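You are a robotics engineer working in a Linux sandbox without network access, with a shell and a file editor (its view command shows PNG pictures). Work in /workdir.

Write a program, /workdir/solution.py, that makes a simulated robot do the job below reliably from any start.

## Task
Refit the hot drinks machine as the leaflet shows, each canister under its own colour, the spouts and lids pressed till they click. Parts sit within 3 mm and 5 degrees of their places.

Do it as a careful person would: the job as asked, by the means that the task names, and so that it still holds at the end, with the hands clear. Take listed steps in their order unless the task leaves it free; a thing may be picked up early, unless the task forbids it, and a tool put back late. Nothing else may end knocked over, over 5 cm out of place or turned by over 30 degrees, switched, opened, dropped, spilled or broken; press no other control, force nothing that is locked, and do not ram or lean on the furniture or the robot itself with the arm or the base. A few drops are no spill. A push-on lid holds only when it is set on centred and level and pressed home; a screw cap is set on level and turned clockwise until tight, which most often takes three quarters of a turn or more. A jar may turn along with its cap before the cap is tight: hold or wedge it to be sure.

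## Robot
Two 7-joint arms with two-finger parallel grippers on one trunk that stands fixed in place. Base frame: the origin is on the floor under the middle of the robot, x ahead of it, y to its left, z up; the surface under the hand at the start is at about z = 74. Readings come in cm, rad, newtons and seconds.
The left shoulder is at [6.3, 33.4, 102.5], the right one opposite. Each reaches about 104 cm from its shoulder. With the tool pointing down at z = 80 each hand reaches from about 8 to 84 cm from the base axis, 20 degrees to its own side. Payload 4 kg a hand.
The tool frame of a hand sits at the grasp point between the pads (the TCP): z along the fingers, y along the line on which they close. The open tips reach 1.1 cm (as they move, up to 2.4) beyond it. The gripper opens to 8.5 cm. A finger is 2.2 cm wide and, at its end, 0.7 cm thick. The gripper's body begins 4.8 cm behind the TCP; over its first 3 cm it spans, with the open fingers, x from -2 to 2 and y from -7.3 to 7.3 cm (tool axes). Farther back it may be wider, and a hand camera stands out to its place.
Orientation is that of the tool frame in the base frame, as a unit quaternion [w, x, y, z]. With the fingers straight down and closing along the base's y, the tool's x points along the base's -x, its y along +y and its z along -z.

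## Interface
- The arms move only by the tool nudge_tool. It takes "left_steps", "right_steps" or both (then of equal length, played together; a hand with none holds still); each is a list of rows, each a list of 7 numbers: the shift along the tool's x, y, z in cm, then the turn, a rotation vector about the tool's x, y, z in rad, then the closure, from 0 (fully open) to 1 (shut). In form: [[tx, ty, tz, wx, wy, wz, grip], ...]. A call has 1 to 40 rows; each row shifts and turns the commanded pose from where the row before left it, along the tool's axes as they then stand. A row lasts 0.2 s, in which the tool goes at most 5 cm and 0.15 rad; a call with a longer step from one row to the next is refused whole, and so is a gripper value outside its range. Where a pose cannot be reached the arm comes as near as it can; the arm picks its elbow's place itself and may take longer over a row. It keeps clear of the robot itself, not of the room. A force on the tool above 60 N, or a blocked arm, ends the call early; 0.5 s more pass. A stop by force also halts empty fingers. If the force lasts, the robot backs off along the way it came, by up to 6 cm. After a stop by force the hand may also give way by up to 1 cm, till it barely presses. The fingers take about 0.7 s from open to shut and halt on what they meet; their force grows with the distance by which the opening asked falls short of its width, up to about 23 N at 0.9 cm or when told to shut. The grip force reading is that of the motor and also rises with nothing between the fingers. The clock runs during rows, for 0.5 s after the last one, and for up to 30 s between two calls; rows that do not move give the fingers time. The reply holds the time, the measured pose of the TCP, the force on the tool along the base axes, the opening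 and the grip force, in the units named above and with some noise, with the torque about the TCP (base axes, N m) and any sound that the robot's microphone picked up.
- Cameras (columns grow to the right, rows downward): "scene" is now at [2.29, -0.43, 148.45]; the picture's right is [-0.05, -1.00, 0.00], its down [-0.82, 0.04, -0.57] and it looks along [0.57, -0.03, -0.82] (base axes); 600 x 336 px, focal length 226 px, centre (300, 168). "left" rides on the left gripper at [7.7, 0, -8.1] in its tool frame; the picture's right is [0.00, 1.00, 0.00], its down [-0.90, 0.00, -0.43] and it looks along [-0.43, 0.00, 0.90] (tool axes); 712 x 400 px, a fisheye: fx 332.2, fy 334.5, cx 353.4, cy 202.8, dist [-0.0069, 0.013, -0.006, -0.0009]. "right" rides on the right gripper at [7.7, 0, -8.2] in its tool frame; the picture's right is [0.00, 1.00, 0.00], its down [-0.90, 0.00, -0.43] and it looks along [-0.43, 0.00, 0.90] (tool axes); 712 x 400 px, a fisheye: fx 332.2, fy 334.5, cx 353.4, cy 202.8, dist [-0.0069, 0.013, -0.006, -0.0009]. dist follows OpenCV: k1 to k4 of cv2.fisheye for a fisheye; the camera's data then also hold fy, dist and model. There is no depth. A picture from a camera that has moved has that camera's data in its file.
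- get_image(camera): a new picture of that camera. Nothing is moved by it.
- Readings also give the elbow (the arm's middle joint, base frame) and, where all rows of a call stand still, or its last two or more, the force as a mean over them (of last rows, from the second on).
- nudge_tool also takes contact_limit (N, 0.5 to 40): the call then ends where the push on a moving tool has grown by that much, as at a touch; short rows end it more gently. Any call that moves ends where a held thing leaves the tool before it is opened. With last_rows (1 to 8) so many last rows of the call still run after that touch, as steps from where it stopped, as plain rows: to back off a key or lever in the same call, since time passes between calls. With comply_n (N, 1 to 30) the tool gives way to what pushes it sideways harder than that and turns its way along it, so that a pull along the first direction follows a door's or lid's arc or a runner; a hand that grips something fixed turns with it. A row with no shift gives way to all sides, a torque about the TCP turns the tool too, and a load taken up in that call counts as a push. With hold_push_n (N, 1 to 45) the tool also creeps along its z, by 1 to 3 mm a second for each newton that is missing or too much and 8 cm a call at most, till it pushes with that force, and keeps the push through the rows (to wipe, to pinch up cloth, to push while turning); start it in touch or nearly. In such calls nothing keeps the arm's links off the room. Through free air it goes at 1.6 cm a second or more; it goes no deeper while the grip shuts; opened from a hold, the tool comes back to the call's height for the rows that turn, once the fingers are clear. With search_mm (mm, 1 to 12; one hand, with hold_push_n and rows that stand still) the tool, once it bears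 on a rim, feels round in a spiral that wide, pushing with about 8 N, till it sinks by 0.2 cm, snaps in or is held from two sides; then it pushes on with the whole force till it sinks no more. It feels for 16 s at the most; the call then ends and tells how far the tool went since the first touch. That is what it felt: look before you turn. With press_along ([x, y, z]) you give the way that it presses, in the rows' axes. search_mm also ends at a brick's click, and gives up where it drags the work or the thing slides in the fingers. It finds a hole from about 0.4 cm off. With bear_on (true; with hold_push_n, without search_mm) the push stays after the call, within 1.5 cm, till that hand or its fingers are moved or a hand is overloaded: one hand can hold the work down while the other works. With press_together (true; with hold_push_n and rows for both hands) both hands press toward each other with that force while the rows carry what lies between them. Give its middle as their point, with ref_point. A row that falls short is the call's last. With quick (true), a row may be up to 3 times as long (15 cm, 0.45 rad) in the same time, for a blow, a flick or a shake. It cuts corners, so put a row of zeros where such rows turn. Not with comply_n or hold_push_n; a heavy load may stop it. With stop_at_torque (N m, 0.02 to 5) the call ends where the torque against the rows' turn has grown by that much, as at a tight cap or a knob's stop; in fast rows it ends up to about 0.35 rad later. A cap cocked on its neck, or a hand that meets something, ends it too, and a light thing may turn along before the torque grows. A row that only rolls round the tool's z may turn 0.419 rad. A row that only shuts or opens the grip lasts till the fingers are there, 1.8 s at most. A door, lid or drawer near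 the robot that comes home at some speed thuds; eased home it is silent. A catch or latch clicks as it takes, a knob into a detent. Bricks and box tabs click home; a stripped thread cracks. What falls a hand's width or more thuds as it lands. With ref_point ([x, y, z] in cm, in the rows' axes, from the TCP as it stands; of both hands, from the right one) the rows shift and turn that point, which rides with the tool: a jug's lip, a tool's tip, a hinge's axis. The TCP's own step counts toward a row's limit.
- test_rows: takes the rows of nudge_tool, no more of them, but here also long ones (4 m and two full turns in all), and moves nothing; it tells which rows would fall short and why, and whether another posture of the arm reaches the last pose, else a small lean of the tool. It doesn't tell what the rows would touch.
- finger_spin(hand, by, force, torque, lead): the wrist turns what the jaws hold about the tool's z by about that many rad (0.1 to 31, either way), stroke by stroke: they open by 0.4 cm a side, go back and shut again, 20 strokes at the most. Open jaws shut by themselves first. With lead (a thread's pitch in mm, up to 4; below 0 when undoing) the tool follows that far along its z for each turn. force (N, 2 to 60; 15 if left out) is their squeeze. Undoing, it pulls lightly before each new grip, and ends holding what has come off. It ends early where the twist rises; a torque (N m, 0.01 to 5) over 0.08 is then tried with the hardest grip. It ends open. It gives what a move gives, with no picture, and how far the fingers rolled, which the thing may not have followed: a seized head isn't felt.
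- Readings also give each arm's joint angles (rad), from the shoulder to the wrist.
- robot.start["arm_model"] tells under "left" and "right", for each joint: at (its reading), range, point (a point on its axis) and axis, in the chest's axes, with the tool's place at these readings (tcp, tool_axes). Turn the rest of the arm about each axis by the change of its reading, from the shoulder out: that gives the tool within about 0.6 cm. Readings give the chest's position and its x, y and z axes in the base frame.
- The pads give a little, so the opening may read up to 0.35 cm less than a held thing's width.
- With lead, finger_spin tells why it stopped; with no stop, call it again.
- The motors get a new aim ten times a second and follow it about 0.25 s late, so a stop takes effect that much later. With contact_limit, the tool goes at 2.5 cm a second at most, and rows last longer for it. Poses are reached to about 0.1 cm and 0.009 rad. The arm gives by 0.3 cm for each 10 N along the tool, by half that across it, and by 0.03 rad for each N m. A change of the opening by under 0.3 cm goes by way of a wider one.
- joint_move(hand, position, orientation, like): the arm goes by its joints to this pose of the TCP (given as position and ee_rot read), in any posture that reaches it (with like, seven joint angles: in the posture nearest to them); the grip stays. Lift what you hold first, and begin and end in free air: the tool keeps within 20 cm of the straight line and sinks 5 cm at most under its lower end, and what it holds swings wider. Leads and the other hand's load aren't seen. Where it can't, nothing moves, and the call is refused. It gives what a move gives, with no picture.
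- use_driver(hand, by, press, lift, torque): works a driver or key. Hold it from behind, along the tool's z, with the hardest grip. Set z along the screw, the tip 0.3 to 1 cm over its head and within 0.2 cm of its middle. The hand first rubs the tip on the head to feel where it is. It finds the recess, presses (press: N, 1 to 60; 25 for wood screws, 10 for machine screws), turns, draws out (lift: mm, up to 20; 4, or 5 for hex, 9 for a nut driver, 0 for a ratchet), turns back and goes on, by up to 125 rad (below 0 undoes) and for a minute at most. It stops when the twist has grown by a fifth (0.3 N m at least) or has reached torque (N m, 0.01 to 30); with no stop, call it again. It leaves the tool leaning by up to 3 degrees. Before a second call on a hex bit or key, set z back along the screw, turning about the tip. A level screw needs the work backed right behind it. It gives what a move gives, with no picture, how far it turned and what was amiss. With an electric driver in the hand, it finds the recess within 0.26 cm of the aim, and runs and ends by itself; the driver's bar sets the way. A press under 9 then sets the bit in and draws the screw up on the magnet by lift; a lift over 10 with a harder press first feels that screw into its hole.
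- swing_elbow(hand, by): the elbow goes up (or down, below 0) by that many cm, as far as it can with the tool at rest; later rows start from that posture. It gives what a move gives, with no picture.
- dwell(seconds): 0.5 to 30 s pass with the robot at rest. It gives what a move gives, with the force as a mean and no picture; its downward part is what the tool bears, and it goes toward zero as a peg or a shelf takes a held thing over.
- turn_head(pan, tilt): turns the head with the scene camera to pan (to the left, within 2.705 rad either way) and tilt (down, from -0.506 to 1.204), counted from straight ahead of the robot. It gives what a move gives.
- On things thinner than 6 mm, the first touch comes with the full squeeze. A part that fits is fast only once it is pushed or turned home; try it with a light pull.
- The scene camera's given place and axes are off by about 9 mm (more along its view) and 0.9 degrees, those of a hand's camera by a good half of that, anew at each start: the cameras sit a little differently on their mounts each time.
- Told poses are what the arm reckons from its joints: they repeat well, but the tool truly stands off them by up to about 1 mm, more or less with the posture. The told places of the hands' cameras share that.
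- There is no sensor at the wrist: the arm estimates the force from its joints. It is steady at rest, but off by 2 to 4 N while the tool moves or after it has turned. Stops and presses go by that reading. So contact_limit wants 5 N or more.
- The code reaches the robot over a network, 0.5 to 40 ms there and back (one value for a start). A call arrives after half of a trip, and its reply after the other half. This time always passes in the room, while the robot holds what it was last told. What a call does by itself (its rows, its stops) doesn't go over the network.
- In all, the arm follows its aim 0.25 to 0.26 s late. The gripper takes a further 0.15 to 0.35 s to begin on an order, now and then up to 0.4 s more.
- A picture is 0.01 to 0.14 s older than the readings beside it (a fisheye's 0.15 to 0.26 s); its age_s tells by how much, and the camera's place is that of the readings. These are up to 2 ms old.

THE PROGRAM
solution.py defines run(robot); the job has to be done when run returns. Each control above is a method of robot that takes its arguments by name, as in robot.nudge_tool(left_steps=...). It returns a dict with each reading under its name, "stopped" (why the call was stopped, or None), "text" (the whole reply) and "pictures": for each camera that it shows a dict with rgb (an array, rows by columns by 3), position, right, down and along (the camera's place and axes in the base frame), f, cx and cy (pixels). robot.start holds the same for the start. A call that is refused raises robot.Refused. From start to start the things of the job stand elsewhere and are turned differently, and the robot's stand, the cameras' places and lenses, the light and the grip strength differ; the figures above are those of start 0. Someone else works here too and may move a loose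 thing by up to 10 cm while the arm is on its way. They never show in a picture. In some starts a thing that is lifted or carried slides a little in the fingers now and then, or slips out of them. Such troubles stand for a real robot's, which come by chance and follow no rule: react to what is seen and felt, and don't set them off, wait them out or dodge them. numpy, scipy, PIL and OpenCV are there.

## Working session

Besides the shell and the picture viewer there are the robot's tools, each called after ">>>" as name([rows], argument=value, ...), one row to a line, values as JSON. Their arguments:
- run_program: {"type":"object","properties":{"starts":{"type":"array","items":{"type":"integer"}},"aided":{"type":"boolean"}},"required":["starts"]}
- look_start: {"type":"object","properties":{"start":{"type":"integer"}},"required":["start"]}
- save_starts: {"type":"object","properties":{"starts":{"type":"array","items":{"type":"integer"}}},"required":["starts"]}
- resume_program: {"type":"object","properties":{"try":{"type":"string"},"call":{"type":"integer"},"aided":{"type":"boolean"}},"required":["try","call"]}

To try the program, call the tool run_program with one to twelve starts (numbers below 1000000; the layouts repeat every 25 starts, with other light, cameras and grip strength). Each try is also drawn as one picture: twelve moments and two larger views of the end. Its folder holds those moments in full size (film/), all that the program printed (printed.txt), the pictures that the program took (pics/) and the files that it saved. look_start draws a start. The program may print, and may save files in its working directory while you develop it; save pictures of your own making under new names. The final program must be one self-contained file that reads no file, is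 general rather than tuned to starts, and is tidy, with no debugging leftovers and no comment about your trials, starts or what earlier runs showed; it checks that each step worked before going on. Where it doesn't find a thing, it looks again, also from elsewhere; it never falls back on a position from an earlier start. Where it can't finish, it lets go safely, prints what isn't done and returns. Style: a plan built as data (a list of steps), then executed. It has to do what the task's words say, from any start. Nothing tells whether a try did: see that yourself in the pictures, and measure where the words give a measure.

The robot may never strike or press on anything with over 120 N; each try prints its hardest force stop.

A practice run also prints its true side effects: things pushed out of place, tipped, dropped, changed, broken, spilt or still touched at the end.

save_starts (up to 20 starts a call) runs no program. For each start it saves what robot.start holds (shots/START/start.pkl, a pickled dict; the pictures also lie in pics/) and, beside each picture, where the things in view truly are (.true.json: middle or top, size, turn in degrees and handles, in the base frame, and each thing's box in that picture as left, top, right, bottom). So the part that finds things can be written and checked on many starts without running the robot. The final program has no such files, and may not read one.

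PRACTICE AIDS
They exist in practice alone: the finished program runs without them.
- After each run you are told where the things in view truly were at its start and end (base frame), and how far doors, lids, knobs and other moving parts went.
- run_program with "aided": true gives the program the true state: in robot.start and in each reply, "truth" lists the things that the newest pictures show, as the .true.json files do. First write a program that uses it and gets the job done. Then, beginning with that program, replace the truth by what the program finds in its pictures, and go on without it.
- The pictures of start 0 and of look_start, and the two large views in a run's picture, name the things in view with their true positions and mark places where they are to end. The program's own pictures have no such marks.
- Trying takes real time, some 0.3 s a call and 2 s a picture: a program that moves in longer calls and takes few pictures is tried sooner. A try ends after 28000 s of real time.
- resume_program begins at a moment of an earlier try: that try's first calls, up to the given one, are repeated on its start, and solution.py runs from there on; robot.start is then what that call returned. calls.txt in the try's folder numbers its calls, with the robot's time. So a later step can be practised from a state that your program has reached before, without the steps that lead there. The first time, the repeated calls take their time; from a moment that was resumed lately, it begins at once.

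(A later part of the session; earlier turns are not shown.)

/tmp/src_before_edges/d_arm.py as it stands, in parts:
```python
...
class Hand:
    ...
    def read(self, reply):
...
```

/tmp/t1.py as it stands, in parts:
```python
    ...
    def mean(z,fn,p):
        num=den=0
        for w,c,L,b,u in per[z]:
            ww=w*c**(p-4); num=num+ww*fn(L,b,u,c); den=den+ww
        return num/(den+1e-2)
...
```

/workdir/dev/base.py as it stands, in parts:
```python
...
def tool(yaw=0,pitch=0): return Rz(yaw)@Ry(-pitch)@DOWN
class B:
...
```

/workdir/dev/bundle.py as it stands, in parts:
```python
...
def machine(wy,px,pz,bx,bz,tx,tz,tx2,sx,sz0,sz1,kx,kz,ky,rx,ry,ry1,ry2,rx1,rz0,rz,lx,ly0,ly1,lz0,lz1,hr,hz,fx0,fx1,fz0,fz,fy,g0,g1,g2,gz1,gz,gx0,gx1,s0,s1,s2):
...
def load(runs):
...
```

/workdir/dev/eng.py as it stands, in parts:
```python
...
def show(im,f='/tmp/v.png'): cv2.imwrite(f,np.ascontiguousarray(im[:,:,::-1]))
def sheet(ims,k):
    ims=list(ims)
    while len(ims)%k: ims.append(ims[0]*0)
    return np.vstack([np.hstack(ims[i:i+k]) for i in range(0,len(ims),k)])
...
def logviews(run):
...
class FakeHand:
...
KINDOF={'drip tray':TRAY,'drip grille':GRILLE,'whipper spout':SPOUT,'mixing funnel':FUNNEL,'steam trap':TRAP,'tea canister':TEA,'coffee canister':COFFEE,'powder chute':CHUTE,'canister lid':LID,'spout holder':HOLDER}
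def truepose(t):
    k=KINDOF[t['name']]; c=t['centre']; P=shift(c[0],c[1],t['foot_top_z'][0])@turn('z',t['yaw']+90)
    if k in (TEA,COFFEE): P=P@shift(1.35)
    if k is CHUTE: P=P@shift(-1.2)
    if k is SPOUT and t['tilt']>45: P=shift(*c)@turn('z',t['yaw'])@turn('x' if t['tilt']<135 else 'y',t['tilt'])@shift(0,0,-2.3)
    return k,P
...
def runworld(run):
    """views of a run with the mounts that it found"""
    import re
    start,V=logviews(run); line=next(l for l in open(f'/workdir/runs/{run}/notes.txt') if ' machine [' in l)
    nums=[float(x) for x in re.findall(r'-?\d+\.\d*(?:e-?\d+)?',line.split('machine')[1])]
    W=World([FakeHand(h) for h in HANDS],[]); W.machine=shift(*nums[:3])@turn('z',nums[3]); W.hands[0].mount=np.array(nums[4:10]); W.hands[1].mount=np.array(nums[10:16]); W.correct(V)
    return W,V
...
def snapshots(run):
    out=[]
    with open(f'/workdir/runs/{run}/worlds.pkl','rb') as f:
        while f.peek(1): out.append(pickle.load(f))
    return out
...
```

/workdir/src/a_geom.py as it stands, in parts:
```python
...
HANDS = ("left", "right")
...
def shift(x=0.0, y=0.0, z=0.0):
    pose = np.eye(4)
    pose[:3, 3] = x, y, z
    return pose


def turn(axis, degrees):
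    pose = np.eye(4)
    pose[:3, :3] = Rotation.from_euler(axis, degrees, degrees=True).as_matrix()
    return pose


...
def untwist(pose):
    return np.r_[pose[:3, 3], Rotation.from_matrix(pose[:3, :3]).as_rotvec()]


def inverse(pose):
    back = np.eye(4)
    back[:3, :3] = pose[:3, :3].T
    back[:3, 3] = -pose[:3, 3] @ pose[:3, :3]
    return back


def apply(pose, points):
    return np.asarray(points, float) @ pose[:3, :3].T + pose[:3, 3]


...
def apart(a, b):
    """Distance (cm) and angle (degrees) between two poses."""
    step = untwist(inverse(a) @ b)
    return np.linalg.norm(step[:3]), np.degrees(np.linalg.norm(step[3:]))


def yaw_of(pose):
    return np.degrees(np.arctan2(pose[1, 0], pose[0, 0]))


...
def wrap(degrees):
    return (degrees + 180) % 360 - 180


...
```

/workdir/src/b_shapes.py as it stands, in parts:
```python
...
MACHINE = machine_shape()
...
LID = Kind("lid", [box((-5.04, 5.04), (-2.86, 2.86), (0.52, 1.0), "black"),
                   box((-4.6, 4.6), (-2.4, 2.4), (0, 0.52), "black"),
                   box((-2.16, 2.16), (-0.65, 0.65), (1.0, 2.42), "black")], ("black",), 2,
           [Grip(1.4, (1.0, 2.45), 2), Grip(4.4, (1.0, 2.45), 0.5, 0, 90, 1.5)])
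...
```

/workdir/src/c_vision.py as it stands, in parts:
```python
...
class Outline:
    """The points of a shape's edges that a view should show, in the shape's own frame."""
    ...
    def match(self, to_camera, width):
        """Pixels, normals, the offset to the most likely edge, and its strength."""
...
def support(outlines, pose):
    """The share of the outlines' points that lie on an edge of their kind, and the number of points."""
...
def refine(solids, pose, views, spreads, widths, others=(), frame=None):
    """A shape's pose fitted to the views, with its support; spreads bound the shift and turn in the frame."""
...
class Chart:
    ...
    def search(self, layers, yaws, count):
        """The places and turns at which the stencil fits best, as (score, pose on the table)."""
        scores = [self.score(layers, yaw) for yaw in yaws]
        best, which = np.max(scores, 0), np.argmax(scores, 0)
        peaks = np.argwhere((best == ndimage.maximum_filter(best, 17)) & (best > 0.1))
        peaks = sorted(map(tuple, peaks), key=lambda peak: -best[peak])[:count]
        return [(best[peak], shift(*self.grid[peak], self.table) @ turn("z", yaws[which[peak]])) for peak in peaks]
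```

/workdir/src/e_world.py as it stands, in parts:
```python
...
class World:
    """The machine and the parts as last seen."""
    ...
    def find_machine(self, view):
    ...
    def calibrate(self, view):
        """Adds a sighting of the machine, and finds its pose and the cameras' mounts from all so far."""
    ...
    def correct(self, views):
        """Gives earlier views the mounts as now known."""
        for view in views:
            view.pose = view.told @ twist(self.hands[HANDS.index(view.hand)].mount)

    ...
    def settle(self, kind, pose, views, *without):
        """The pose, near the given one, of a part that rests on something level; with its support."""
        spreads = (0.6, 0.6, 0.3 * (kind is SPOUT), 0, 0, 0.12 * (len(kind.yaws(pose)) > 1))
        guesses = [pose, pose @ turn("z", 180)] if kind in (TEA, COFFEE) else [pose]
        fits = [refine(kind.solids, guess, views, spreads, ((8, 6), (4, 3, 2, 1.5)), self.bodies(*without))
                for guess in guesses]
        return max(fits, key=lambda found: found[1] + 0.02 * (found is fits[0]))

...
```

```bash
cd /workdir; cat > dev/mkloads.py <<'EOF'
"""episodes of carrying, with truth, for trying check_load"""
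from eng import *
import re,os
NAME={v.name:k for k,v in KINDOF.items()}
CEN=lambda kind:(-1.35*('canister' in kind.name)+1.2*(kind.name=='chute'),0,{'drip tray':1.3,'grille':1,'spout':2.3,'funnel':2.2,'steam trap':.9,'chute':2.2,'lid':1.25}.get(kind.name,5.25))
if __name__=='__main__':
  os.makedirs('loads',exist_ok=True)
  for d in sorted({d for a in sys.argv[1:] for d in glob.glob(f'/workdir/runs/{a}*')}):
    run=os.path.basename(d); W,V=runworld(run); V={v.call:v for v in V}; N=open(d+'/notes.txt').read().split('\n'); E=[]; S=snapshots(run)
    def near(v,kind):
        T=[t for t in v.truth or [] if t['name']==NAME[kind]]
        return min(T,key=lambda t:np.linalg.norm(t['centre']-v.tool[:3,3]),default=None)
    for l in N:
        m=re.match(r' *\d+ #(\d+) (\w+) (.*)',l)
        if not m: continue
        call,w,rest=int(m[1]),m[2],m[3]
        if w=='grip': kind=re.match(r'\w+ ([a-z ]+) ',rest)[1]
        if w=='held':
            v=V[call]; t=near(v,kind); K=KINDOF[NAME[kind]]; s=[s for s in S if s['call']<=call][-1]
            i=min((i for i,(n,p,_) in enumerate(s['parts']) if n==kind and p is not None),key=lambda i:np.linalg.norm(s['parts'][i][1][:3,3]-v.tool[:3,3]))
            P=s['parts'][i][1]; e=re.search(r'ERR (\S+) (\S+) (\S+) yaw (\S+)',l)
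            if not e: E.append(None); continue
            e=[float(x) for x in e.groups()]
            if K.folds: P=turn('z',wrap((t['yaw']+90+e[3]-yaw_of(P))*K.folds)/K.folds)@P
            P=shift(*(np.array(t['centre'])+e[:3]-apply(P,CEN(K))))@P
            E.append(dict(run=run,kind=kind,pose=P,view=v,t=t,machine=s['machine'],others=[(n,p) for j,(n,p,_) in enumerate(s['parts']) if j!=i and p is not None],loads=[]))
        if w=='load' and E[-1] and near(V[call],kind): E[-1]['loads'].append((V[call],near(V[call],kind)))
    pickle.dump([e for e in E if e],open(f'loads/{run}.pkl','wb'))
EOF
dev/py mkloads.py 013 014; ls -la dev/loads; df -h /workdir | tail -1
```

```text
total 8
drwxr-xr-x 2 agent agent 4096 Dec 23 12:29 .
drwxr-xr-x 4 agent agent 4096 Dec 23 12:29 ..
/dev/vda        252G  3.1G   79G   4% /Traceback (most recent call last):
  File "/workdir/dev/mkloads.py", line 9, in <module>
    run=os.path.basename(d); W,V=runworld(run); V={v.call:v for v in V}; N=open(d+'/notes.txt').read().split('\n'); E=[]; S=snapshots(run)
                                                                                                                            ~~~~~~~~~^^^^^
  File "/workdir/dev/eng.py", line 140, in snapshots
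    with open(f'/workdir/runs/{run}/worlds.pkl','rb') as f:
         ~~~~^^^^^^^^^^^^^^^^^^^^^^^^^^^^^^^^^^^^^^^^
FileNotFoundError: [Errno 2] No such file or directory: '/workdir/runs/013_start0/worlds.pkl'
```

```bash
cd /workdir; dev/py mkloads.py 014; ls -la dev/loads; cat > dev/loadtest.py <<'EOF'
from eng import *
from mkloads import CEN
from multiprocessing import Pool
KINDS={k.name:k for k in KINDOF.values()}
FIRM=(0.04, 0.06, 0.04, 0.01, 0.015, 0.015)
def old(K,expected,view,bodies,frame,ref):
    firm, loose = (refine(K.solids, expected, [view], spreads, widths, bodies, frame)
                       for spreads, widths in ((FIRM, ((5, 3, 2, 1.5),)),((0.5, 0.1, 0.5, 0.04, 0.15, 0.06), ((22, 16, 11), (8, 5, 3), (2, 1.5)))))
    return loose if loose[1] > firm[1] + 0.08 else firm
def new(K,expected,view,bodies,frame,ref):
    fits=[refine(K.solids, shift(0,0,-d)@expected, [view], FIRM, ((5, 3, 2, 1.5),), bodies, frame) for d in (0,0.28,0.56)]
    fits.append(refine(K.solids, expected, [view], (0.5, 0.1, 0.5, 0.04, 0.15, 0.06), ((22, 16, 11), (8, 5, 3), (2, 1.5)), bodies, frame))
    return max(zip(fits,(0,.08,.14,.25)),key=lambda f:f[0][1]-f[1])[0]
exec(open('/tmp/methods.py').read())
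def run1(f):
    out=[]
    for e in pickle.load(open(f,'rb')):
        K=KINDS[e['kind']]; bodies=[(MACHINE,e['machine'])]+[(KINDS[n].solids,p) for n,p in e['others']]; v0=e['view']
        c0=apply(inverse(v0.tool),e['t']['centre']); H0=inverse(v0.tool)@e['pose']
        for name in METHODS:
            H=H0; ref=dict(view=v0,pose=e['pose'],bodies=bodies)
            for v,t in e['loads']:
                ex=v.tool@H; frame=v.tool@shift(0,0,1)
                P,share,n=globals()[name](K,ex,v,bodies,frame,ref); H=inverse(v.tool)@P
                true=apply(inverse(v.tool),t['centre'])-c0; est=apply(H,CEN(K))-apply(H0,CEN(K))
                rot=np.degrees(np.arccos(min(1,H[:3,2]@H0[:3,2]))) if not K.folds else apart(H,H0)[1]
                out.append((name,e['kind'],e['run'],v.call,true,est,rot,share,apply(H,CEN(K))-apply(inverse(v.tool),t['centre'])))
    return out
if __name__=='__main__':
    cv2.setNumThreads(1)
    R=sum(Pool(2).map(run1,sorted(glob.glob('loads/*.pkl'))),[])
    for name in METHODS:
        print('==',name)
        for kind in sorted({r[1] for r in R}):
            A=[r for r in R if r[0]==name and r[1]==kind]; d=np.array([r[5]-r[4] for r in A]); ab=np.array([r[8] for r in A]); rot=[r[6] for r in A]
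            print('%-16s n%3d change rms'%(kind,len(A)),np.round(np.sqrt((d**2).mean(0)),2),'abs rms',np.round(np.sqrt((ab**2).mean(0)),2),'max',np.round(abs(ab).max(0),2),'rot',np.round(np.percentile(rot,[50,90,100]),1),'share',np.round(np.percentile([r[7] for r in A],[0,10,50]),2))
        if '-v' in sys.argv:
            for r in R:
                if r[0]==name and (np.linalg.norm(r[5]-r[4])>.27 or r[6]>3.5): print('   ',r[1],r[2],r[3],np.round(r[4],2),np.round(r[5],2),round(r[6],1),round(r[7],2))
EOF
echo "METHODS=['old','new']" > /tmp/methods.py; time dev/py loadtest.py -v
```

```text
total 266616
drwxr-xr-x 2 agent agent     4096 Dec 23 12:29 .
drwxr-xr-x 4 agent agent     4096 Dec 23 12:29 ..
-rw-r--r-- 1 agent agent 46355080 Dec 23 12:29 014_start25.pkl
-rw-r--r-- 1 agent agent 39489537 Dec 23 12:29 014_start29.pkl
-rw-r--r-- 1 agent agent 43779190 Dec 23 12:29 014_start30.pkl
-rw-r--r-- 1 agent agent  7725934 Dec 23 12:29 014_start31.pkl
-rw-r--r-- 1 agent agent 43780920 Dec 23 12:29 014_start32.pkl
-rw-r--r-- 1 agent agent 39492188 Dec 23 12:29 014_start33.pkl
-rw-r--r-- 1 agent agent 44645150 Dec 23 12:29 014_start43.pkl
-rw-r--r-- 1 agent agent  7719943 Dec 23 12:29 014_start44.pkl
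== old
chute            n 24 change rms [0.2  0.14 0.06] abs rms [0.12 0.06 0.08] max [0.26 0.11 0.15] rot [0.8 2.8 3.2] share [0.66 0.69 0.75]
coffee canister  n 14 change rms [0.08 0.06 0.08] abs rms [0.08 0.1  0.07] max [0.15 0.22 0.13] rot [0.9 1.3 1.4] share [0.82 0.82 0.87]
drip tray        n 23 change rms [0.28 0.15 0.09] abs rms [0.14 0.1  0.12] max [0.24 0.22 0.24] rot [2.2 3.9 4.1] share [0.66 0.69 0.82]
funnel           n 24 change rms [0.07 0.06 0.03] abs rms [0.04 0.07 0.05] max [0.09 0.15 0.11] rot [0.4 0.6 1. ] share [0.76 0.79 0.86]
grille           n 19 change rms [0.08 0.03 0.06] abs rms [0.13 0.1  0.1 ] max [0.29 0.15 0.15] rot [0.6 1.1 1.9] share [0.67 0.74 0.79]
lid              n 36 change rms [0.13 0.08 0.3 ] abs rms [0.09 0.11 0.28] max [0.2  0.26 1.  ] rot [0.7 4.  6. ] share [0.56 0.69 0.77]
spout            n 37 change rms [0.12 0.1  0.13] abs rms [0.1  0.07 0.14] max [0.24 0.15 0.28] rot [0.3 1.1 3.1] share [0.57 0.67 0.74]
steam trap       n 24 change rms [0.06 0.07 0.04] abs rms [0.08 0.05 0.06] max [0.18 0.12 0.12] rot [0.3 0.5 0.6] share [0.74 0.78 0.84]
tea canister     n 16 change rms [0.13 0.09 0.07] abs rms [0.08 0.67 0.12] max [0.18 2.66 0.23] rot [0.7 1.2 3.1] share [0.7  0.81 0.87]
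    chute 014_start25 286 [-0.06  0.03 -0.  ] [ 0.18 -0.11 -0.01] 2.0 0.67
    lid 014_start25 327 [0.02 0.03 0.  ] [-0.06 -0.   -0.53] 5.0 0.71
    lid 014_start25 331 [0.04 0.1  0.01] [-0.16 -0.05 -0.13] 1.0 0.77
    lid 014_start25 337 [0.03 0.08 0.07] [-0.1   0.06 -0.48] 4.0 0.77
    lid 014_start25 339 [0.04 0.03 0.02] [ 0.06  0.12 -1.01] 6.0 0.73
    lid 014_start25 343 [ 0.04  0.04 -0.02] [-0.07  0.06 -0.57] 3.7 0.72
    lid 014_start25 345 [-0.05  0.05  0.03] [-0.07  0.05 -0.57] 3.9 0.56
    lid 014_start25 349 [-0.05  0.02  0.05] [ 0.07  0.01 -0.68] 5.4 0.71
    lid 014_start25 352 [0.03 0.03 0.05] [-0.13 -0.06 -0.22] 0.4 0.88
    spout 014_start29 185 [-0.06 -0.   -0.02] [ 0.11 -0.03 -0.26] 1.1 0.67
    spout 014_start29 187 [-0.08 -0.02 -0.03] [ 0.24 -0.04 -0.39] 3.1 0.77
    spout 014_start29 189 [-0.03 -0.02 -0.08] [ 0.25 -0.03 -0.39] 2.9 0.72
    drip tray 014_start30 62 [0.   0.2  0.02] [-0.41 -0.03  0.05] 2.2 0.75
    drip tray 014_start30 66 [0.08 0.26 0.1 ] [-0.39 -0.03  0.05] 2.2 0.73
    drip tray 014_start30 68 [0.05 0.22 0.05] [-0.37 -0.04  0.05] 1.9 0.71
    tea canister 014_start30 310 [-0.01  0.03 -0.02] [ 0.2  -0.13 -0.11] 1.0 0.88
    drip tray 014_start32 93 [-0.04  0.1   0.02] [ 0.07 -0.16 -0.01] 4.1 0.81
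    drip tray 014_start32 95 [ 0.04  0.11 -0.01] [ 0.07 -0.17 -0.01] 4.1 0.66
    lid 014_start32 421 [-0.02 -0.13  0.26] [ 0.26  0.07 -0.09] 1.9 0.67
    spout 014_start33 159 [ 0.01  0.01 -0.05] [0.18 0.16 0.16] 1.6 0.66
    chute 014_start33 317 [ 0.01 -0.02 -0.06] [ 0.23  0.18 -0.07] 3.0 0.78
    chute 014_start33 319 [-0.03 -0.04  0.01] [ 0.22  0.19 -0.07] 3.0 0.82
    chute 014_start33 336 [-0.02 -0.07  0.05] [ 0.18  0.23 -0.02] 2.2 0.74
    chute 014_start33 338 [-0.01 -0.01  0.02] [ 0.25  0.23 -0.1 ] 3.2 0.81
    drip tray 014_start43 56 [ 0.21 -0.    0.05] [-0.05  0.14  0.28] 1.7 0.85
    drip tray 014_start43 58 [ 0.24 -0.06  0.07] [-0.03  0.13  0.27] 1.6 0.81
    spout 014_start43 124 [0.1  0.14 0.05] [-0.1  -0.01 -0.08] 0.2 0.78
    spout 014_start43 146 [ 0.03 -0.02  0.07] [ 0.18  0.02 -0.16] 0.3 0.75
    spout 014_start43 148 [ 0.03 -0.02  0.07] [ 0.18  0.02 -0.16] 0.3 0.75
    chute 014_start43 356 [-0.16 -0.09  0.01] [ 0.29  0.07 -0.11] 0.8 0.8
    chute 014_start43 358 [-0.24 -0.08  0.01] [ 0.27  0.07 -0.13] 1.0 0.85
    lid 014_start43 412 [-0.12 -0.13 -0.08] [ 0.21  0.   -0.09] 0.5 0.83
    lid 014_start43 414 [-0.14 -0.13 -0.04] [ 0.21  0.02 -0.09] 0.5 0.8
    drip tray 014_start44 84 [-0.05  0.01  0.04] [-0.38 -0.09 -0.06] 3.1 0.87
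    drip tray 014_start44 88 [-0.07  0.01  0.04] [-0.38 -0.11 -0.06] 3.2 0.87
    drip tray 014_start44 93 [ 0.01 -0.02 -0.04] [-0.38 -0.11 -0.06] 3.2 0.84
    drip tray 014_start44 98 [-0.03 -0.07 -0.08] [-0.38 -0.11 -0.04] 3.7 0.82
    drip tray 014_start44 103 [-0.06 -0.03 -0.04] [-0.38 -0.1  -0.01] 3.9 0.89
    drip tray 014_start44 107 [ 0.02 -0.   -0.08] [-0.37 -0.11  0.01] 4.0 0.9
    drip tray 014_start44 109 [ 0.02 -0.   -0.08] [-0.36 -0.11  0.03] 3.8 0.9
    drip tray 014_start44 111 [ 0.01 -0.   -0.08] [-0.35 -0.11  0.04] 3.9 0.9
== new
chute            n 24 change rms [0.1  0.13 0.04] abs rms [0.11 0.06 0.05] max [0.17 0.11 0.11] rot [0.6 0.9 2.2] share [0.56 0.6  0.7 ]
coffee canister  n 14 change rms [0.08 0.06 0.08] abs rms [0.08 0.1  0.07] max [0.15 0.22 0.13] rot [0.9 1.3 1.4] share [0.82 0.82 0.87]
drip tray        n 23 change rms [0.23 0.13 0.1 ] abs rms [0.13 0.1  0.15] max [0.22 0.22 0.33] rot [1.  3.9 4. ] share [0.56 0.64 0.75]
funnel           n 24 change rms [0.07 0.06 0.03] abs rms [0.04 0.07 0.05] max [0.09 0.15 0.11] rot [0.4 0.6 1. ] share [0.76 0.79 0.86]
grille           n 19 change rms [0.06 0.03 0.04] abs rms [0.13 0.1  0.09] max [0.29 0.15 0.15] rot [0.6 1.  1.5] share [0.67 0.73 0.78]
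lid              n 36 change rms [0.1  0.08 0.23] abs rms [0.09 0.1  0.22] max [0.2  0.22 0.51] rot [0.7 4.4 5. ] share [0.52 0.59 0.73]
spout            n 37 change rms [0.09 0.1  0.1 ] abs rms [0.09 0.06 0.13] max [0.24 0.13 0.28] rot [0.2 0.8 2.8] share [0.48 0.63 0.72]
steam trap       n 24 change rms [0.06 0.07 0.04] abs rms [0.08 0.05 0.06] max [0.18 0.12 0.12] rot [0.3 0.5 0.6] share [0.74 0.78 0.84]
tea canister     n 16 change rms [0.13 0.09 0.04] abs rms [0.07 0.68 0.09] max [0.14 2.7  0.17] rot [0.9 1.4 1.7] share [0.59 0.72 0.85]
    lid 014_start25 327 [0.02 0.03 0.  ] [-0.05 -0.   -0.53] 5.0 0.71
    lid 014_start25 331 [0.04 0.1  0.01] [-0.21 -0.04  0.  ] 4.3 0.77
    lid 014_start25 335 [-0.01  0.07  0.01] [-0.21 -0.06  0.  ] 4.2 0.68
    lid 014_start25 337 [0.03 0.08 0.07] [-0.11  0.04 -0.47] 4.3 0.78
    lid 014_start25 339 [0.04 0.03 0.02] [-0.09  0.01 -0.47] 4.4 0.66
    lid 014_start25 343 [ 0.04  0.04 -0.02] [-0.1   0.03 -0.48] 4.4 0.78
    lid 014_start25 345 [-0.05  0.05  0.03] [-0.1   0.01 -0.48] 4.3 0.63
    lid 014_start25 349 [-0.05  0.02  0.05] [-0.09  0.   -0.48] 4.4 0.62
    lid 014_start25 352 [0.03 0.03 0.05] [-0.1  -0.02 -0.48] 4.1 0.67
    spout 014_start29 187 [-0.08 -0.02 -0.03] [ 0.21 -0.04 -0.35] 2.8 0.75
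    spout 014_start29 189 [-0.03 -0.02 -0.08] [ 0.22 -0.02 -0.36] 2.6 0.71
    drip tray 014_start30 62 [0.   0.2  0.02] [-0.01 -0.01  0.28] 0.2 0.67
    drip tray 014_start30 66 [0.08 0.26 0.1 ] [-0.01 -0.02  0.27] 0.3 0.56
    drip tray 014_start30 68 [0.05 0.22 0.05] [-0.01 -0.04  0.28] 0.4 0.56
    spout 014_start33 157 [ 0.06 -0.07 -0.07] [0.14 0.1  0.22] 0.6 0.65
    spout 014_start33 159 [ 0.01  0.01 -0.05] [0.13 0.16 0.21] 0.8 0.62
    chute 014_start33 336 [-0.02 -0.07  0.05] [ 0.18  0.23 -0.02] 2.2 0.74
    chute 014_start33 338 [-0.01 -0.01  0.02] [ 0.18  0.22 -0.03] 2.0 0.72
    drip tray 014_start43 56 [ 0.21 -0.    0.05] [-0.05  0.12  0.02] 0.5 0.71
    drip tray 014_start43 58 [ 0.24 -0.06  0.07] [-0.04  0.12  0.02] 0.4 0.71
    chute 014_start43 358 [-0.24 -0.08  0.01] [0.02 0.07 0.01] 0.3 0.68
    drip tray 014_start44 84 [-0.05  0.01  0.04] [-0.38 -0.09 -0.06] 3.1 0.87
    drip tray 014_start44 88 [-0.07  0.01  0.04] [-0.38 -0.11 -0.06] 3.2 0.87
    drip tray 014_start44 93 [ 0.01 -0.02 -0.04] [-0.38 -0.11 -0.06] 3.2 0.84
    drip tray 014_start44 98 [-0.03 -0.07 -0.08] [-0.38 -0.11 -0.04] 3.7 0.82
    drip tray 014_start44 103 [-0.06 -0.03 -0.04] [-0.38 -0.1  -0.01] 3.9 0.89
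    drip tray 014_start44 107 [ 0.02 -0.   -0.08] [-0.37 -0.11  0.01] 4.0 0.9
    drip tray 014_start44 109 [ 0.02 -0.   -0.08] [-0.36 -0.11  0.03] 3.8 0.9
    drip tray 014_start44 111 [ 0.01 -0.   -0.08] [-0.35 -0.11  0.04] 3.9 0.9
real	0m16.742s
user	0m30.945s
sys	0m0.301s
```

```bash
cd /workdir; sed -n 20,34p dev/eng.py; cat > /tmp/q.py <<'EOF'
from eng import *
KINDS={k.name:k for k in KINDOF.values()}
E=pickle.load(open('loads/014_start25.pkl','rb')); e=[e for e in E if e['kind']=='lid'][0]
K=LID; bodies=[(MACHINE,e['machine'])]+[(KINDS[n].solids,p) for n,p in e['others']]; H0=inverse(e['view'].tool)@e['pose']
ims=[]
for v in [e['view']]+[v for v,t in e['loads'] if v.call in (325,327,331)]:
    P=v.tool@H0; o=Outline(K.solids,P,v,bodies); px,n,off,st=o.match(inverse(v.pose)@P,2)
    k=3; im=(255*(v.rgb/255.)**.6).astype(np.uint8); im=cv2.resize(im,None,fx=k,fy=k,interpolation=cv2.INTER_CUBIC)
    for p,s,f in zip(px,st,off): cv2.circle(im,tuple(int(x) for x in (p+.5)*k),2,(0,255,0) if s>.1 and abs(f)<1.8 else (255,0,0),-1)
    ims.append(im[300:1050,700:1400][::-1,::-1]); print(v.call,support([o],P))
show(sheet(ims,2))
EOF
dev/py /tmp/q.py
```

```text
def draw(view,items,k=2,crop=None,gamma=0.7,width=1.5):
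    """items: (outline, pose)"""
    im=(255*(view.rgb/255.)**gamma).astype(np.uint8)
    im=cv2.resize(im,None,fx=k,fy=k,interpolation=cv2.INTER_CUBIC); allp=[]
    for o,pose in items:
        if not len(o.points): continue
        px,n,off,st=o.match(inverse(view.pose)@pose,width); allp.append(px)
        for p,f,s in zip(px,off,st):
            cv2.circle(im,tuple(int(v) for v in np.round(((p+.5)*k-.5)*4)),5,(0,255,0) if s>0 and abs(f)<1 else (255,0,0),-1,cv2.LINE_AA,2)
    if crop:
        P=np.concatenate(allp)*k if allp else np.array([[300.,200],[400,300]])*k
        c=(P.min(0)+P.max(0))/2; h=max((P.max(0)-P.min(0)).max()*0.62,30)
        M=np.array([[crop/2/h,0,crop/2-c[0]*crop/2/h],[0,crop/2/h,crop/2-c[1]*crop/2/h]])
        im=cv2.warpAffine(im,M,(crop,crop),flags=cv2.INTER_AREA)
    return im[::-1,::-1]
321 (np.float64(0.8534866678314176), 46)
325 (np.float64(0.6052305508864504), 46)
327 (np.float64(0.23646892751774046), 41)
331 (np.float64(0.6434945577710177), 46)
```

View /tmp/v.png

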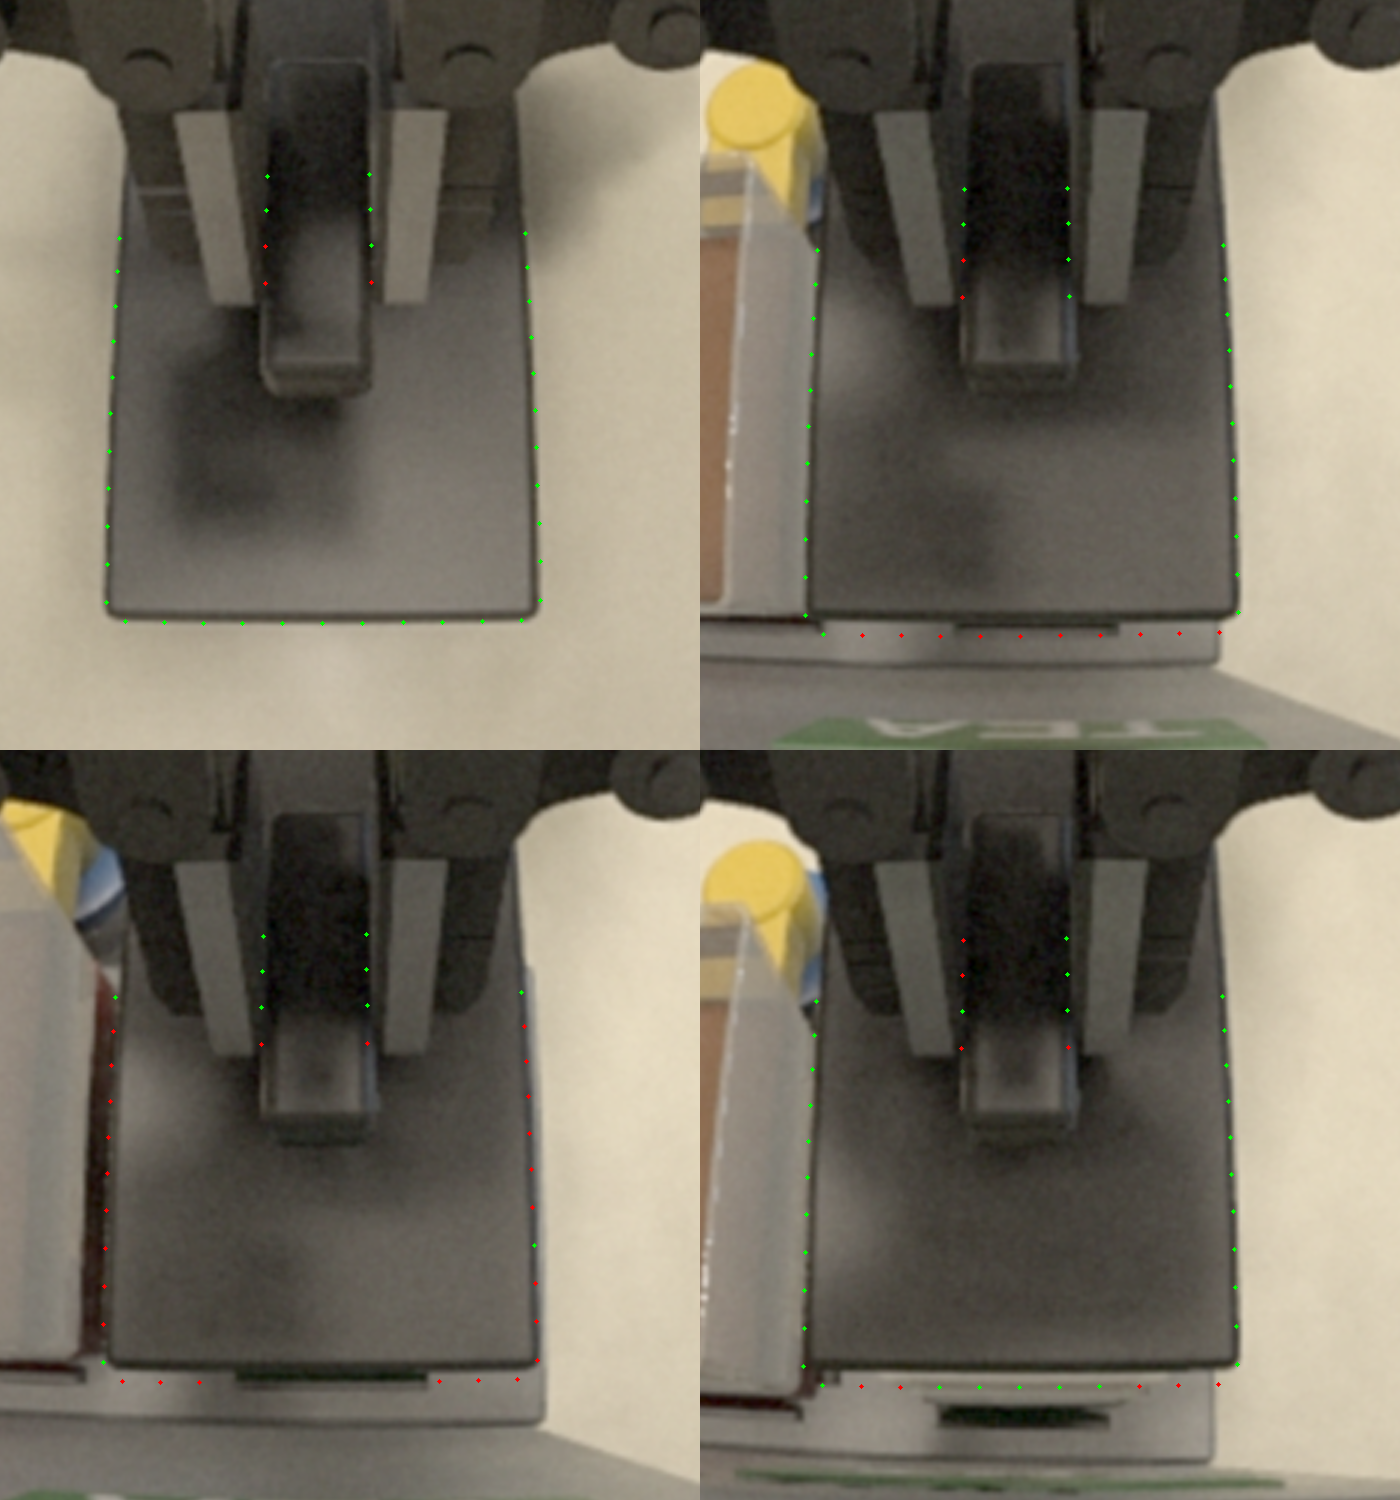

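```bash
cd /workdir; cat > /tmp/q2.py <<'EOF'
from eng import *
start,V=logviews('014_start25')
_,log=pickle.load(open('/workdir/runs/014_start25/log.pkl','rb'))
C={v.hand:inverse(v.tool)@v.told for v in V[:2]}
print([k for k in log[320][2]], log[320][2]['text'][:600])
for v in V[2:]:
    d=untwist(v.told@inverse(C[v.hand])); e=untwist(inverse(v.tool)@v.told@inverse(C[v.hand]))
    if v.call>280 and v.call<360: print(v.call,v.hand,np.round(e[:3],3),np.round(np.degrees(e[3:]),2),v.age,log[v.call-2][0])
EOF
dev/py /tmp/q2.py
```

```text
['stopped', 'text', 'taken', 'truth', 'pictures'] taken
282 left [-0.015  0.105 -0.001] [-0.05 -0.08 -0.06] 0.202 nudge_tool
286 left [ 0.034 -0.001  0.013] [ 0.   -0.05  0.01] 0.193 nudge_tool
288 left [0.026 0.005 0.005] [ 0.01 -0.07  0.05] 0.186 nudge_tool
292 left [0.01  0.023 0.015] [ 0.09 -0.01  0.01] 0.199 nudge_tool
297 left [-0.115 -0.002  0.003] [ 0.07 -0.23 -0.05] 0.203 nudge_tool
299 left [-0.155  0.014 -0.011] [ 0.07 -0.23  0.07] 0.196 nudge_tool
301 left [-0.162  0.008 -0.012] [ 0.06 -0.23  0.07] 0.193 nudge_tool
306 left [0.022 0.012 0.014] [-0.01  0.05 -0.06] 0.202 nudge_tool
308 left [ 0.028 -0.002  0.034] [ 0.   -0.06  0.03] 0.203 nudge_tool
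312 left [0.017 0.002 0.036] [-0.03 -0.1  -0.03] 0.198 nudge_tool
317 left [0.001 0.099 0.026] [-0.   -0.1  -0.01] 0.205 nudge_tool
319 left [-0.014  0.112  0.064] [-0.   -0.09 -0.02] 0.205 nudge_tool
321 left [-0.01   0.11   0.068] [ 0.01 -0.06 -0.01] 0.202 nudge_tool
325 left [-0.141  0.081 -0.034] [ 0.09 -0.31  0.04] 0.206 nudge_tool
327 left [-0.118  0.063  0.004] [ 0.09 -0.19  0.04] 0.193 nudge_tool
331 left [-0.165  0.066 -0.023] [ 0.02 -0.27 -0.01] 0.18 nudge_tool
335 left [-0.135  0.048 -0.027] [ 0.03 -0.22 -0.  ] 0.182 nudge_tool
337 left [-0.165  0.112 -0.023] [ 0.   -0.2  -0.01] 0.182 nudge_tool
339 left [-0.14   0.062 -0.031] [ 0.01 -0.25  0.06] 0.193 nudge_tool
343 left [-0.16   0.092 -0.04 ] [ 0.04 -0.27  0.07] 0.183 nudge_tool
345 left [-0.167  0.066 -0.021] [-0.06 -0.15  0.02] 0.18 nudge_tool
349 left [-0.149  0.061  0.008] [ 0.01 -0.3   0.02] 0.205 nudge_tool
352 left [-0.154  0.047 -0.074] [ 0.1  -0.26  0.06] 0.186 nudge_tool
359 left [-0.17   0.049 -0.025] [ 0.08 -0.23  0.  ] 0.192 nudge_tool
```

```bash
cd /workdir; cat > /tmp/q2.py <<'EOF'
from eng import *
from mkloads import CEN
import os
KINDS={k.name:k for k in KINDOF.values()}
X=[];Y=[]
for f in sorted(glob.glob('loads/*.pkl')):
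    run=os.path.basename(f)[:-4]; start,V=logviews(run)
    for h in HANDS:
        A=np.array([untwist(inverse(v.tool)@v.told) for v in V if v.hand==h]); B=np.array([untwist(inverse(v.tool)@v.told) for v in V[:12] if v.hand==h])
        print(run,h,'start',np.round(A[0,:3],2),'survey',np.round(B[:,:3].mean(0),2),'all',np.round(A[:,:3].mean(0),2),'sd',np.round(A[:,:3].std(0),2),'rot',np.round(A[0,3:],3),np.round(A[:,3:].mean(0),3),np.round(A[:,3:].std(0),4))
    for e in pickle.load(open(f,'rb')):
        v0=e['view']; c0=apply(inverse(v0.tool),e['t']['centre']); k=apply(inverse(v0.told),e['t']['centre'])
        for v,t in e['loads'][:1]:
            X.append(apply(inverse(v.tool)@v.told,k)-c0); Y.append(apply(inverse(v.tool),t['centre'])-c0)
X=np.array(X);Y=np.array(Y)
for i in range(3): print(np.polyfit(X[:,i],Y[:,i],1),np.corrcoef(X[:,i],Y[:,i])[0,1],X[:,i].std(),Y[:,i].std())
EOF
dev/py /tmp/q2.py
```

```text
014_start25 left start [ 7.73 -0.04 -8.14] survey [ 7.72  0.02 -8.14] all [ 7.7   0.01 -8.12] sd [0.07 0.04 0.02] rot [-0.348 -0.346  1.542] [-0.349 -0.348  1.542] [0.002 0.002 0.001]
014_start25 right start [ 7.63  0.02 -8.17] survey [ 7.68  0.02 -8.14] all [ 7.66  0.02 -8.14] sd [0.03 0.03 0.01] rot [-0.348 -0.346  1.541] [-0.348 -0.348  1.542] [0.001 0.001 0.001]
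014_start29 left start [ 7.73 -0.05 -8.1 ] survey [ 7.73 -0.02 -8.14] all [ 7.7  -0.01 -8.11] sd [0.06 0.07 0.02] rot [-0.347 -0.349  1.542] [-0.349 -0.348  1.541] [0.002 0.001 0.001]
014_start29 right start [ 7.62  0.05 -8.17] survey [ 7.68  0.03 -8.14] all [ 7.67  0.03 -8.13] sd [0.02 0.04 0.02] rot [-0.346 -0.348  1.541] [-0.348 -0.348  1.541] [0.001 0.002 0.001]
014_start30 left start [ 7.71 -0.11 -8.09] survey [ 7.75 -0.05 -8.11] all [ 7.7  -0.03 -8.09] sd [0.07 0.1  0.04] rot [-0.346 -0.348  1.545] [-0.348 -0.349  1.543] [0.003 0.002 0.001]
014_start30 right start [ 7.65  0.06 -8.11] survey [ 7.7   0.02 -8.13] all [ 7.68  0.05 -8.13] sd [0.05 0.05 0.01] rot [-0.345 -0.347  1.543] [-0.347 -0.349  1.544] [0.002 0.002 0.001]
014_start31 left start [ 7.82  0.08 -8.09] survey [ 7.77  0.05 -8.08] all [ 7.76  0.04 -8.07] sd [0.07 0.07 0.02] rot [-0.348 -0.349  1.542] [-0.349 -0.349  1.543] [0.001 0.001 0.001]
014_start31 right start [ 7.64 -0.07 -8.13] survey [ 7.66 -0.02 -8.13] all [ 7.66 -0.04 -8.13] sd [0.04 0.04 0.02] rot [-0.349 -0.349  1.543] [-0.349 -0.349  1.542] [0.001 0.001 0.001]
014_start32 left start [ 7.59 -0.04 -8.09] survey [ 7.68 -0.04 -8.09] all [ 7.67 -0.01 -8.11] sd [0.07 0.05 0.02] rot [-0.349 -0.348  1.542] [-0.349 -0.349  1.543] [0.001 0.001 0.001]
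014_start32 right start [ 8.13  0.06 -7.93] survey [ 8.1   0.01 -7.97] all [ 8.1   0.02 -7.96] sd [0.03 0.03 0.02] rot [-0.35  -0.349  1.543] [-0.35  -0.349  1.543] [0.001 0.001 0.001]
014_start33 left start [ 7.74  0.13 -8.1 ] survey [ 7.68  0.06 -8.1 ] all [ 7.68  0.02 -8.11] sd [0.07 0.1  0.03] rot [-0.349 -0.349  1.541] [-0.349 -0.348  1.541] [0.001 0.001 0.001]
014_start33 right start [ 7.63 -0.05 -8.15] survey [ 7.67 -0.02 -8.12] all [ 7.69 -0.05 -8.14] sd [0.04 0.04 0.02] rot [-0.348 -0.348  1.541] [-0.349 -0.348  1.541] [0.001 0.001 0.001]
014_start43 left start [ 7.79  0.01 -8.12] survey [ 7.73  0.03 -8.13] all [ 7.72  0.02 -8.11] sd [0.08 0.05 0.02] rot [-0.348 -0.349  1.543] [-0.349 -0.349  1.543] [0.001 0.001 0.001]
014_start43 right start [ 7.61 -0.01 -8.13] survey [ 7.66  0.01 -8.13] all [ 7.66  0.01 -8.12] sd [0.04 0.04 0.02] rot [-0.347 -0.348  1.544] [-0.348 -0.349  1.543] [0.001 0.001 0.001]
014_start44 left start [ 7.76 -0.09 -8.1 ] survey [ 7.76 -0.01 -8.13] all [ 7.73 -0.05 -8.1 ] sd [0.09 0.08 0.03] rot [-0.349 -0.348  1.544] [-0.349 -0.349  1.543] [0.001 0.001 0.001]
014_start44 right start [ 7.65  0.07 -8.12] survey [ 7.69  0.04 -8.12] all [ 7.66  0.01 -8.13] sd [0.04 0.06 0.02] rot [-0.348 -0.349  1.544] [-0.349 -0.349  1.543] [0.001 0.001 0.001]
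[ 0.022 -0.01 ] 0.031579052370630516 0.0895100506463135 0.06369522968586504
[-0.023 -0.007] -0.02962330637883873 0.07507633029832438 0.057577283039837716
[0.158 0.004] 0.06730844206846179 0.029989637402947914 0.07023850941404539
```

```bash
cd /workdir; cat > /tmp/q3.py <<'EOF'
from eng import *
from mkloads import CEN,NAME
import os,re,io,contextlib
from multiprocessing import Pool
KINDS={k.name:k for k in KINDOF.values()}
def run1(run):
    out={}
    N=open(f'/workdir/runs/{run}/notes.txt').read().split('\n'); S=snapshots(run)
    for rigid in (0,1):
        start,V=logviews(run)
        if rigid:
            C={v.hand:inverse(v.tool)@v.told for v in V[:2]}
            for v in V: v.told=v.pose=v.tool@C[v.hand]
        W=World([FakeHand(h) for h in HANDS],[]); any(W.find_machine(v) for v in V[:2])
        with contextlib.redirect_stdout(io.StringIO()):
            for v in V[:12]: W.correct([v]); W.calibrate(v)
        W.correct(V); V={v.call:v for v in V}; R=[]; O=[]
        for l in N:
            m=re.match(r' *\d+ #(\d+) (\w+) (.*)',l)
            if not m: continue
            call,w,rest=int(m[1]),m[2],m[3]
            if w not in('register','observe'): continue
            v=V[call]; s=[s for s in S if s['call']<=call][-1]
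            if w=='register' and float(rest.split()[0])>.75:
                bodies=[(KINDS[n].solids,p) for n,p,_ in s['parts'] if p is not None]
                seen,share,count=refine(MACHINE,W.machine,[v],(0.1,0.1,0.1,0.004,0.004,0.004),((5,3,2,1.5),),bodies,v.pose)
                R.append(apply(W.machine@inverse(seen),v.tool[:3,3])-v.tool[:3,3])
            if w=='observe':
                kind=re.match(r'([a-z ]+) ',rest)[1]; K=KINDS[kind]
                T=[t for t in v.truth or [] if t['name']==NAME[kind] and t['tilt']<3]
                if not T: continue
                t=min(T,key=lambda t:np.linalg.norm(t['centre']-v.tool[:3,3])); P=truepose(t)[1]
                if abs(P[2,3]-74)>.2: continue
                P[2,3]=W.table; q,share,n=W.settle(K,P,[v])
                if share>.6: O.append(apply(q,CEN(K))-t['centre'])
        out[rigid]=(np.array(R),np.array(O),W.machine[:3,3])
    return out
if __name__=='__main__':
    cv2.setNumThreads(1); runs=['014_start%d'%s for s in (25,29,30,32,33,43)]
    A=Pool(2).map(run1,runs)
    for r,a in zip(runs,A):
        for k in (0,1): print(r,k,'register',np.round(np.sqrt((a[k][0]**2).mean(0)),3),'observe',np.round(np.sqrt((a[k][1]**2).mean(0)),3),np.round(a[k][2],2))
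EOF
time dev/py /tmp/q3.py
```

```text
014_start25 0 register [0.046 0.048 0.043] observe [0.115 0.074 0.054] [51.77 -0.01 74.03]
014_start25 1 register [0.025 0.021 0.034] observe [0.073 0.058 0.075] [51.82  0.   74.06]
014_start29 0 register [0.038 0.049 0.033] observe [0.688 0.967 0.064] [61.77 15.03 74.04]
014_start29 1 register [0.035 0.031 0.04 ] observe [0.669 0.946 0.058] [61.81 15.09 74.03]
014_start30 0 register [0.053 0.043 0.026] observe [0.103 0.142 0.066] [51.83 -0.03 73.92]
014_start30 1 register [0.029 0.019 0.024] observe [0.096 0.073 0.051] [51.88  0.02 74.03]
014_start32 0 register [0.035 0.054 0.036] observe [0.091 0.074 0.033] [41.81 35.03 74.01]
014_start32 1 register [0.023 0.024 0.022] observe [0.056 0.049 0.071] [41.79 35.   74.05]
014_start33 0 register [0.033 0.05  0.037] observe [0.07  0.121 0.037] [56.79 -4.94 74.01]
014_start33 1 register [0.022 0.025 0.028] observe [0.059 0.069 0.034] [56.81 -4.95 74.  ]
014_start43 0 register [0.058 0.045 0.036] observe [0.164 0.11  0.08 ] [56.69 20.04 74.05]
014_start43 1 register [0.019 0.026 0.041] observe [0.084 0.105 0.11 ] [56.7  20.04 74.08]
real	0m45.051s
user	1m10.978s
sys	0m15.346s
```

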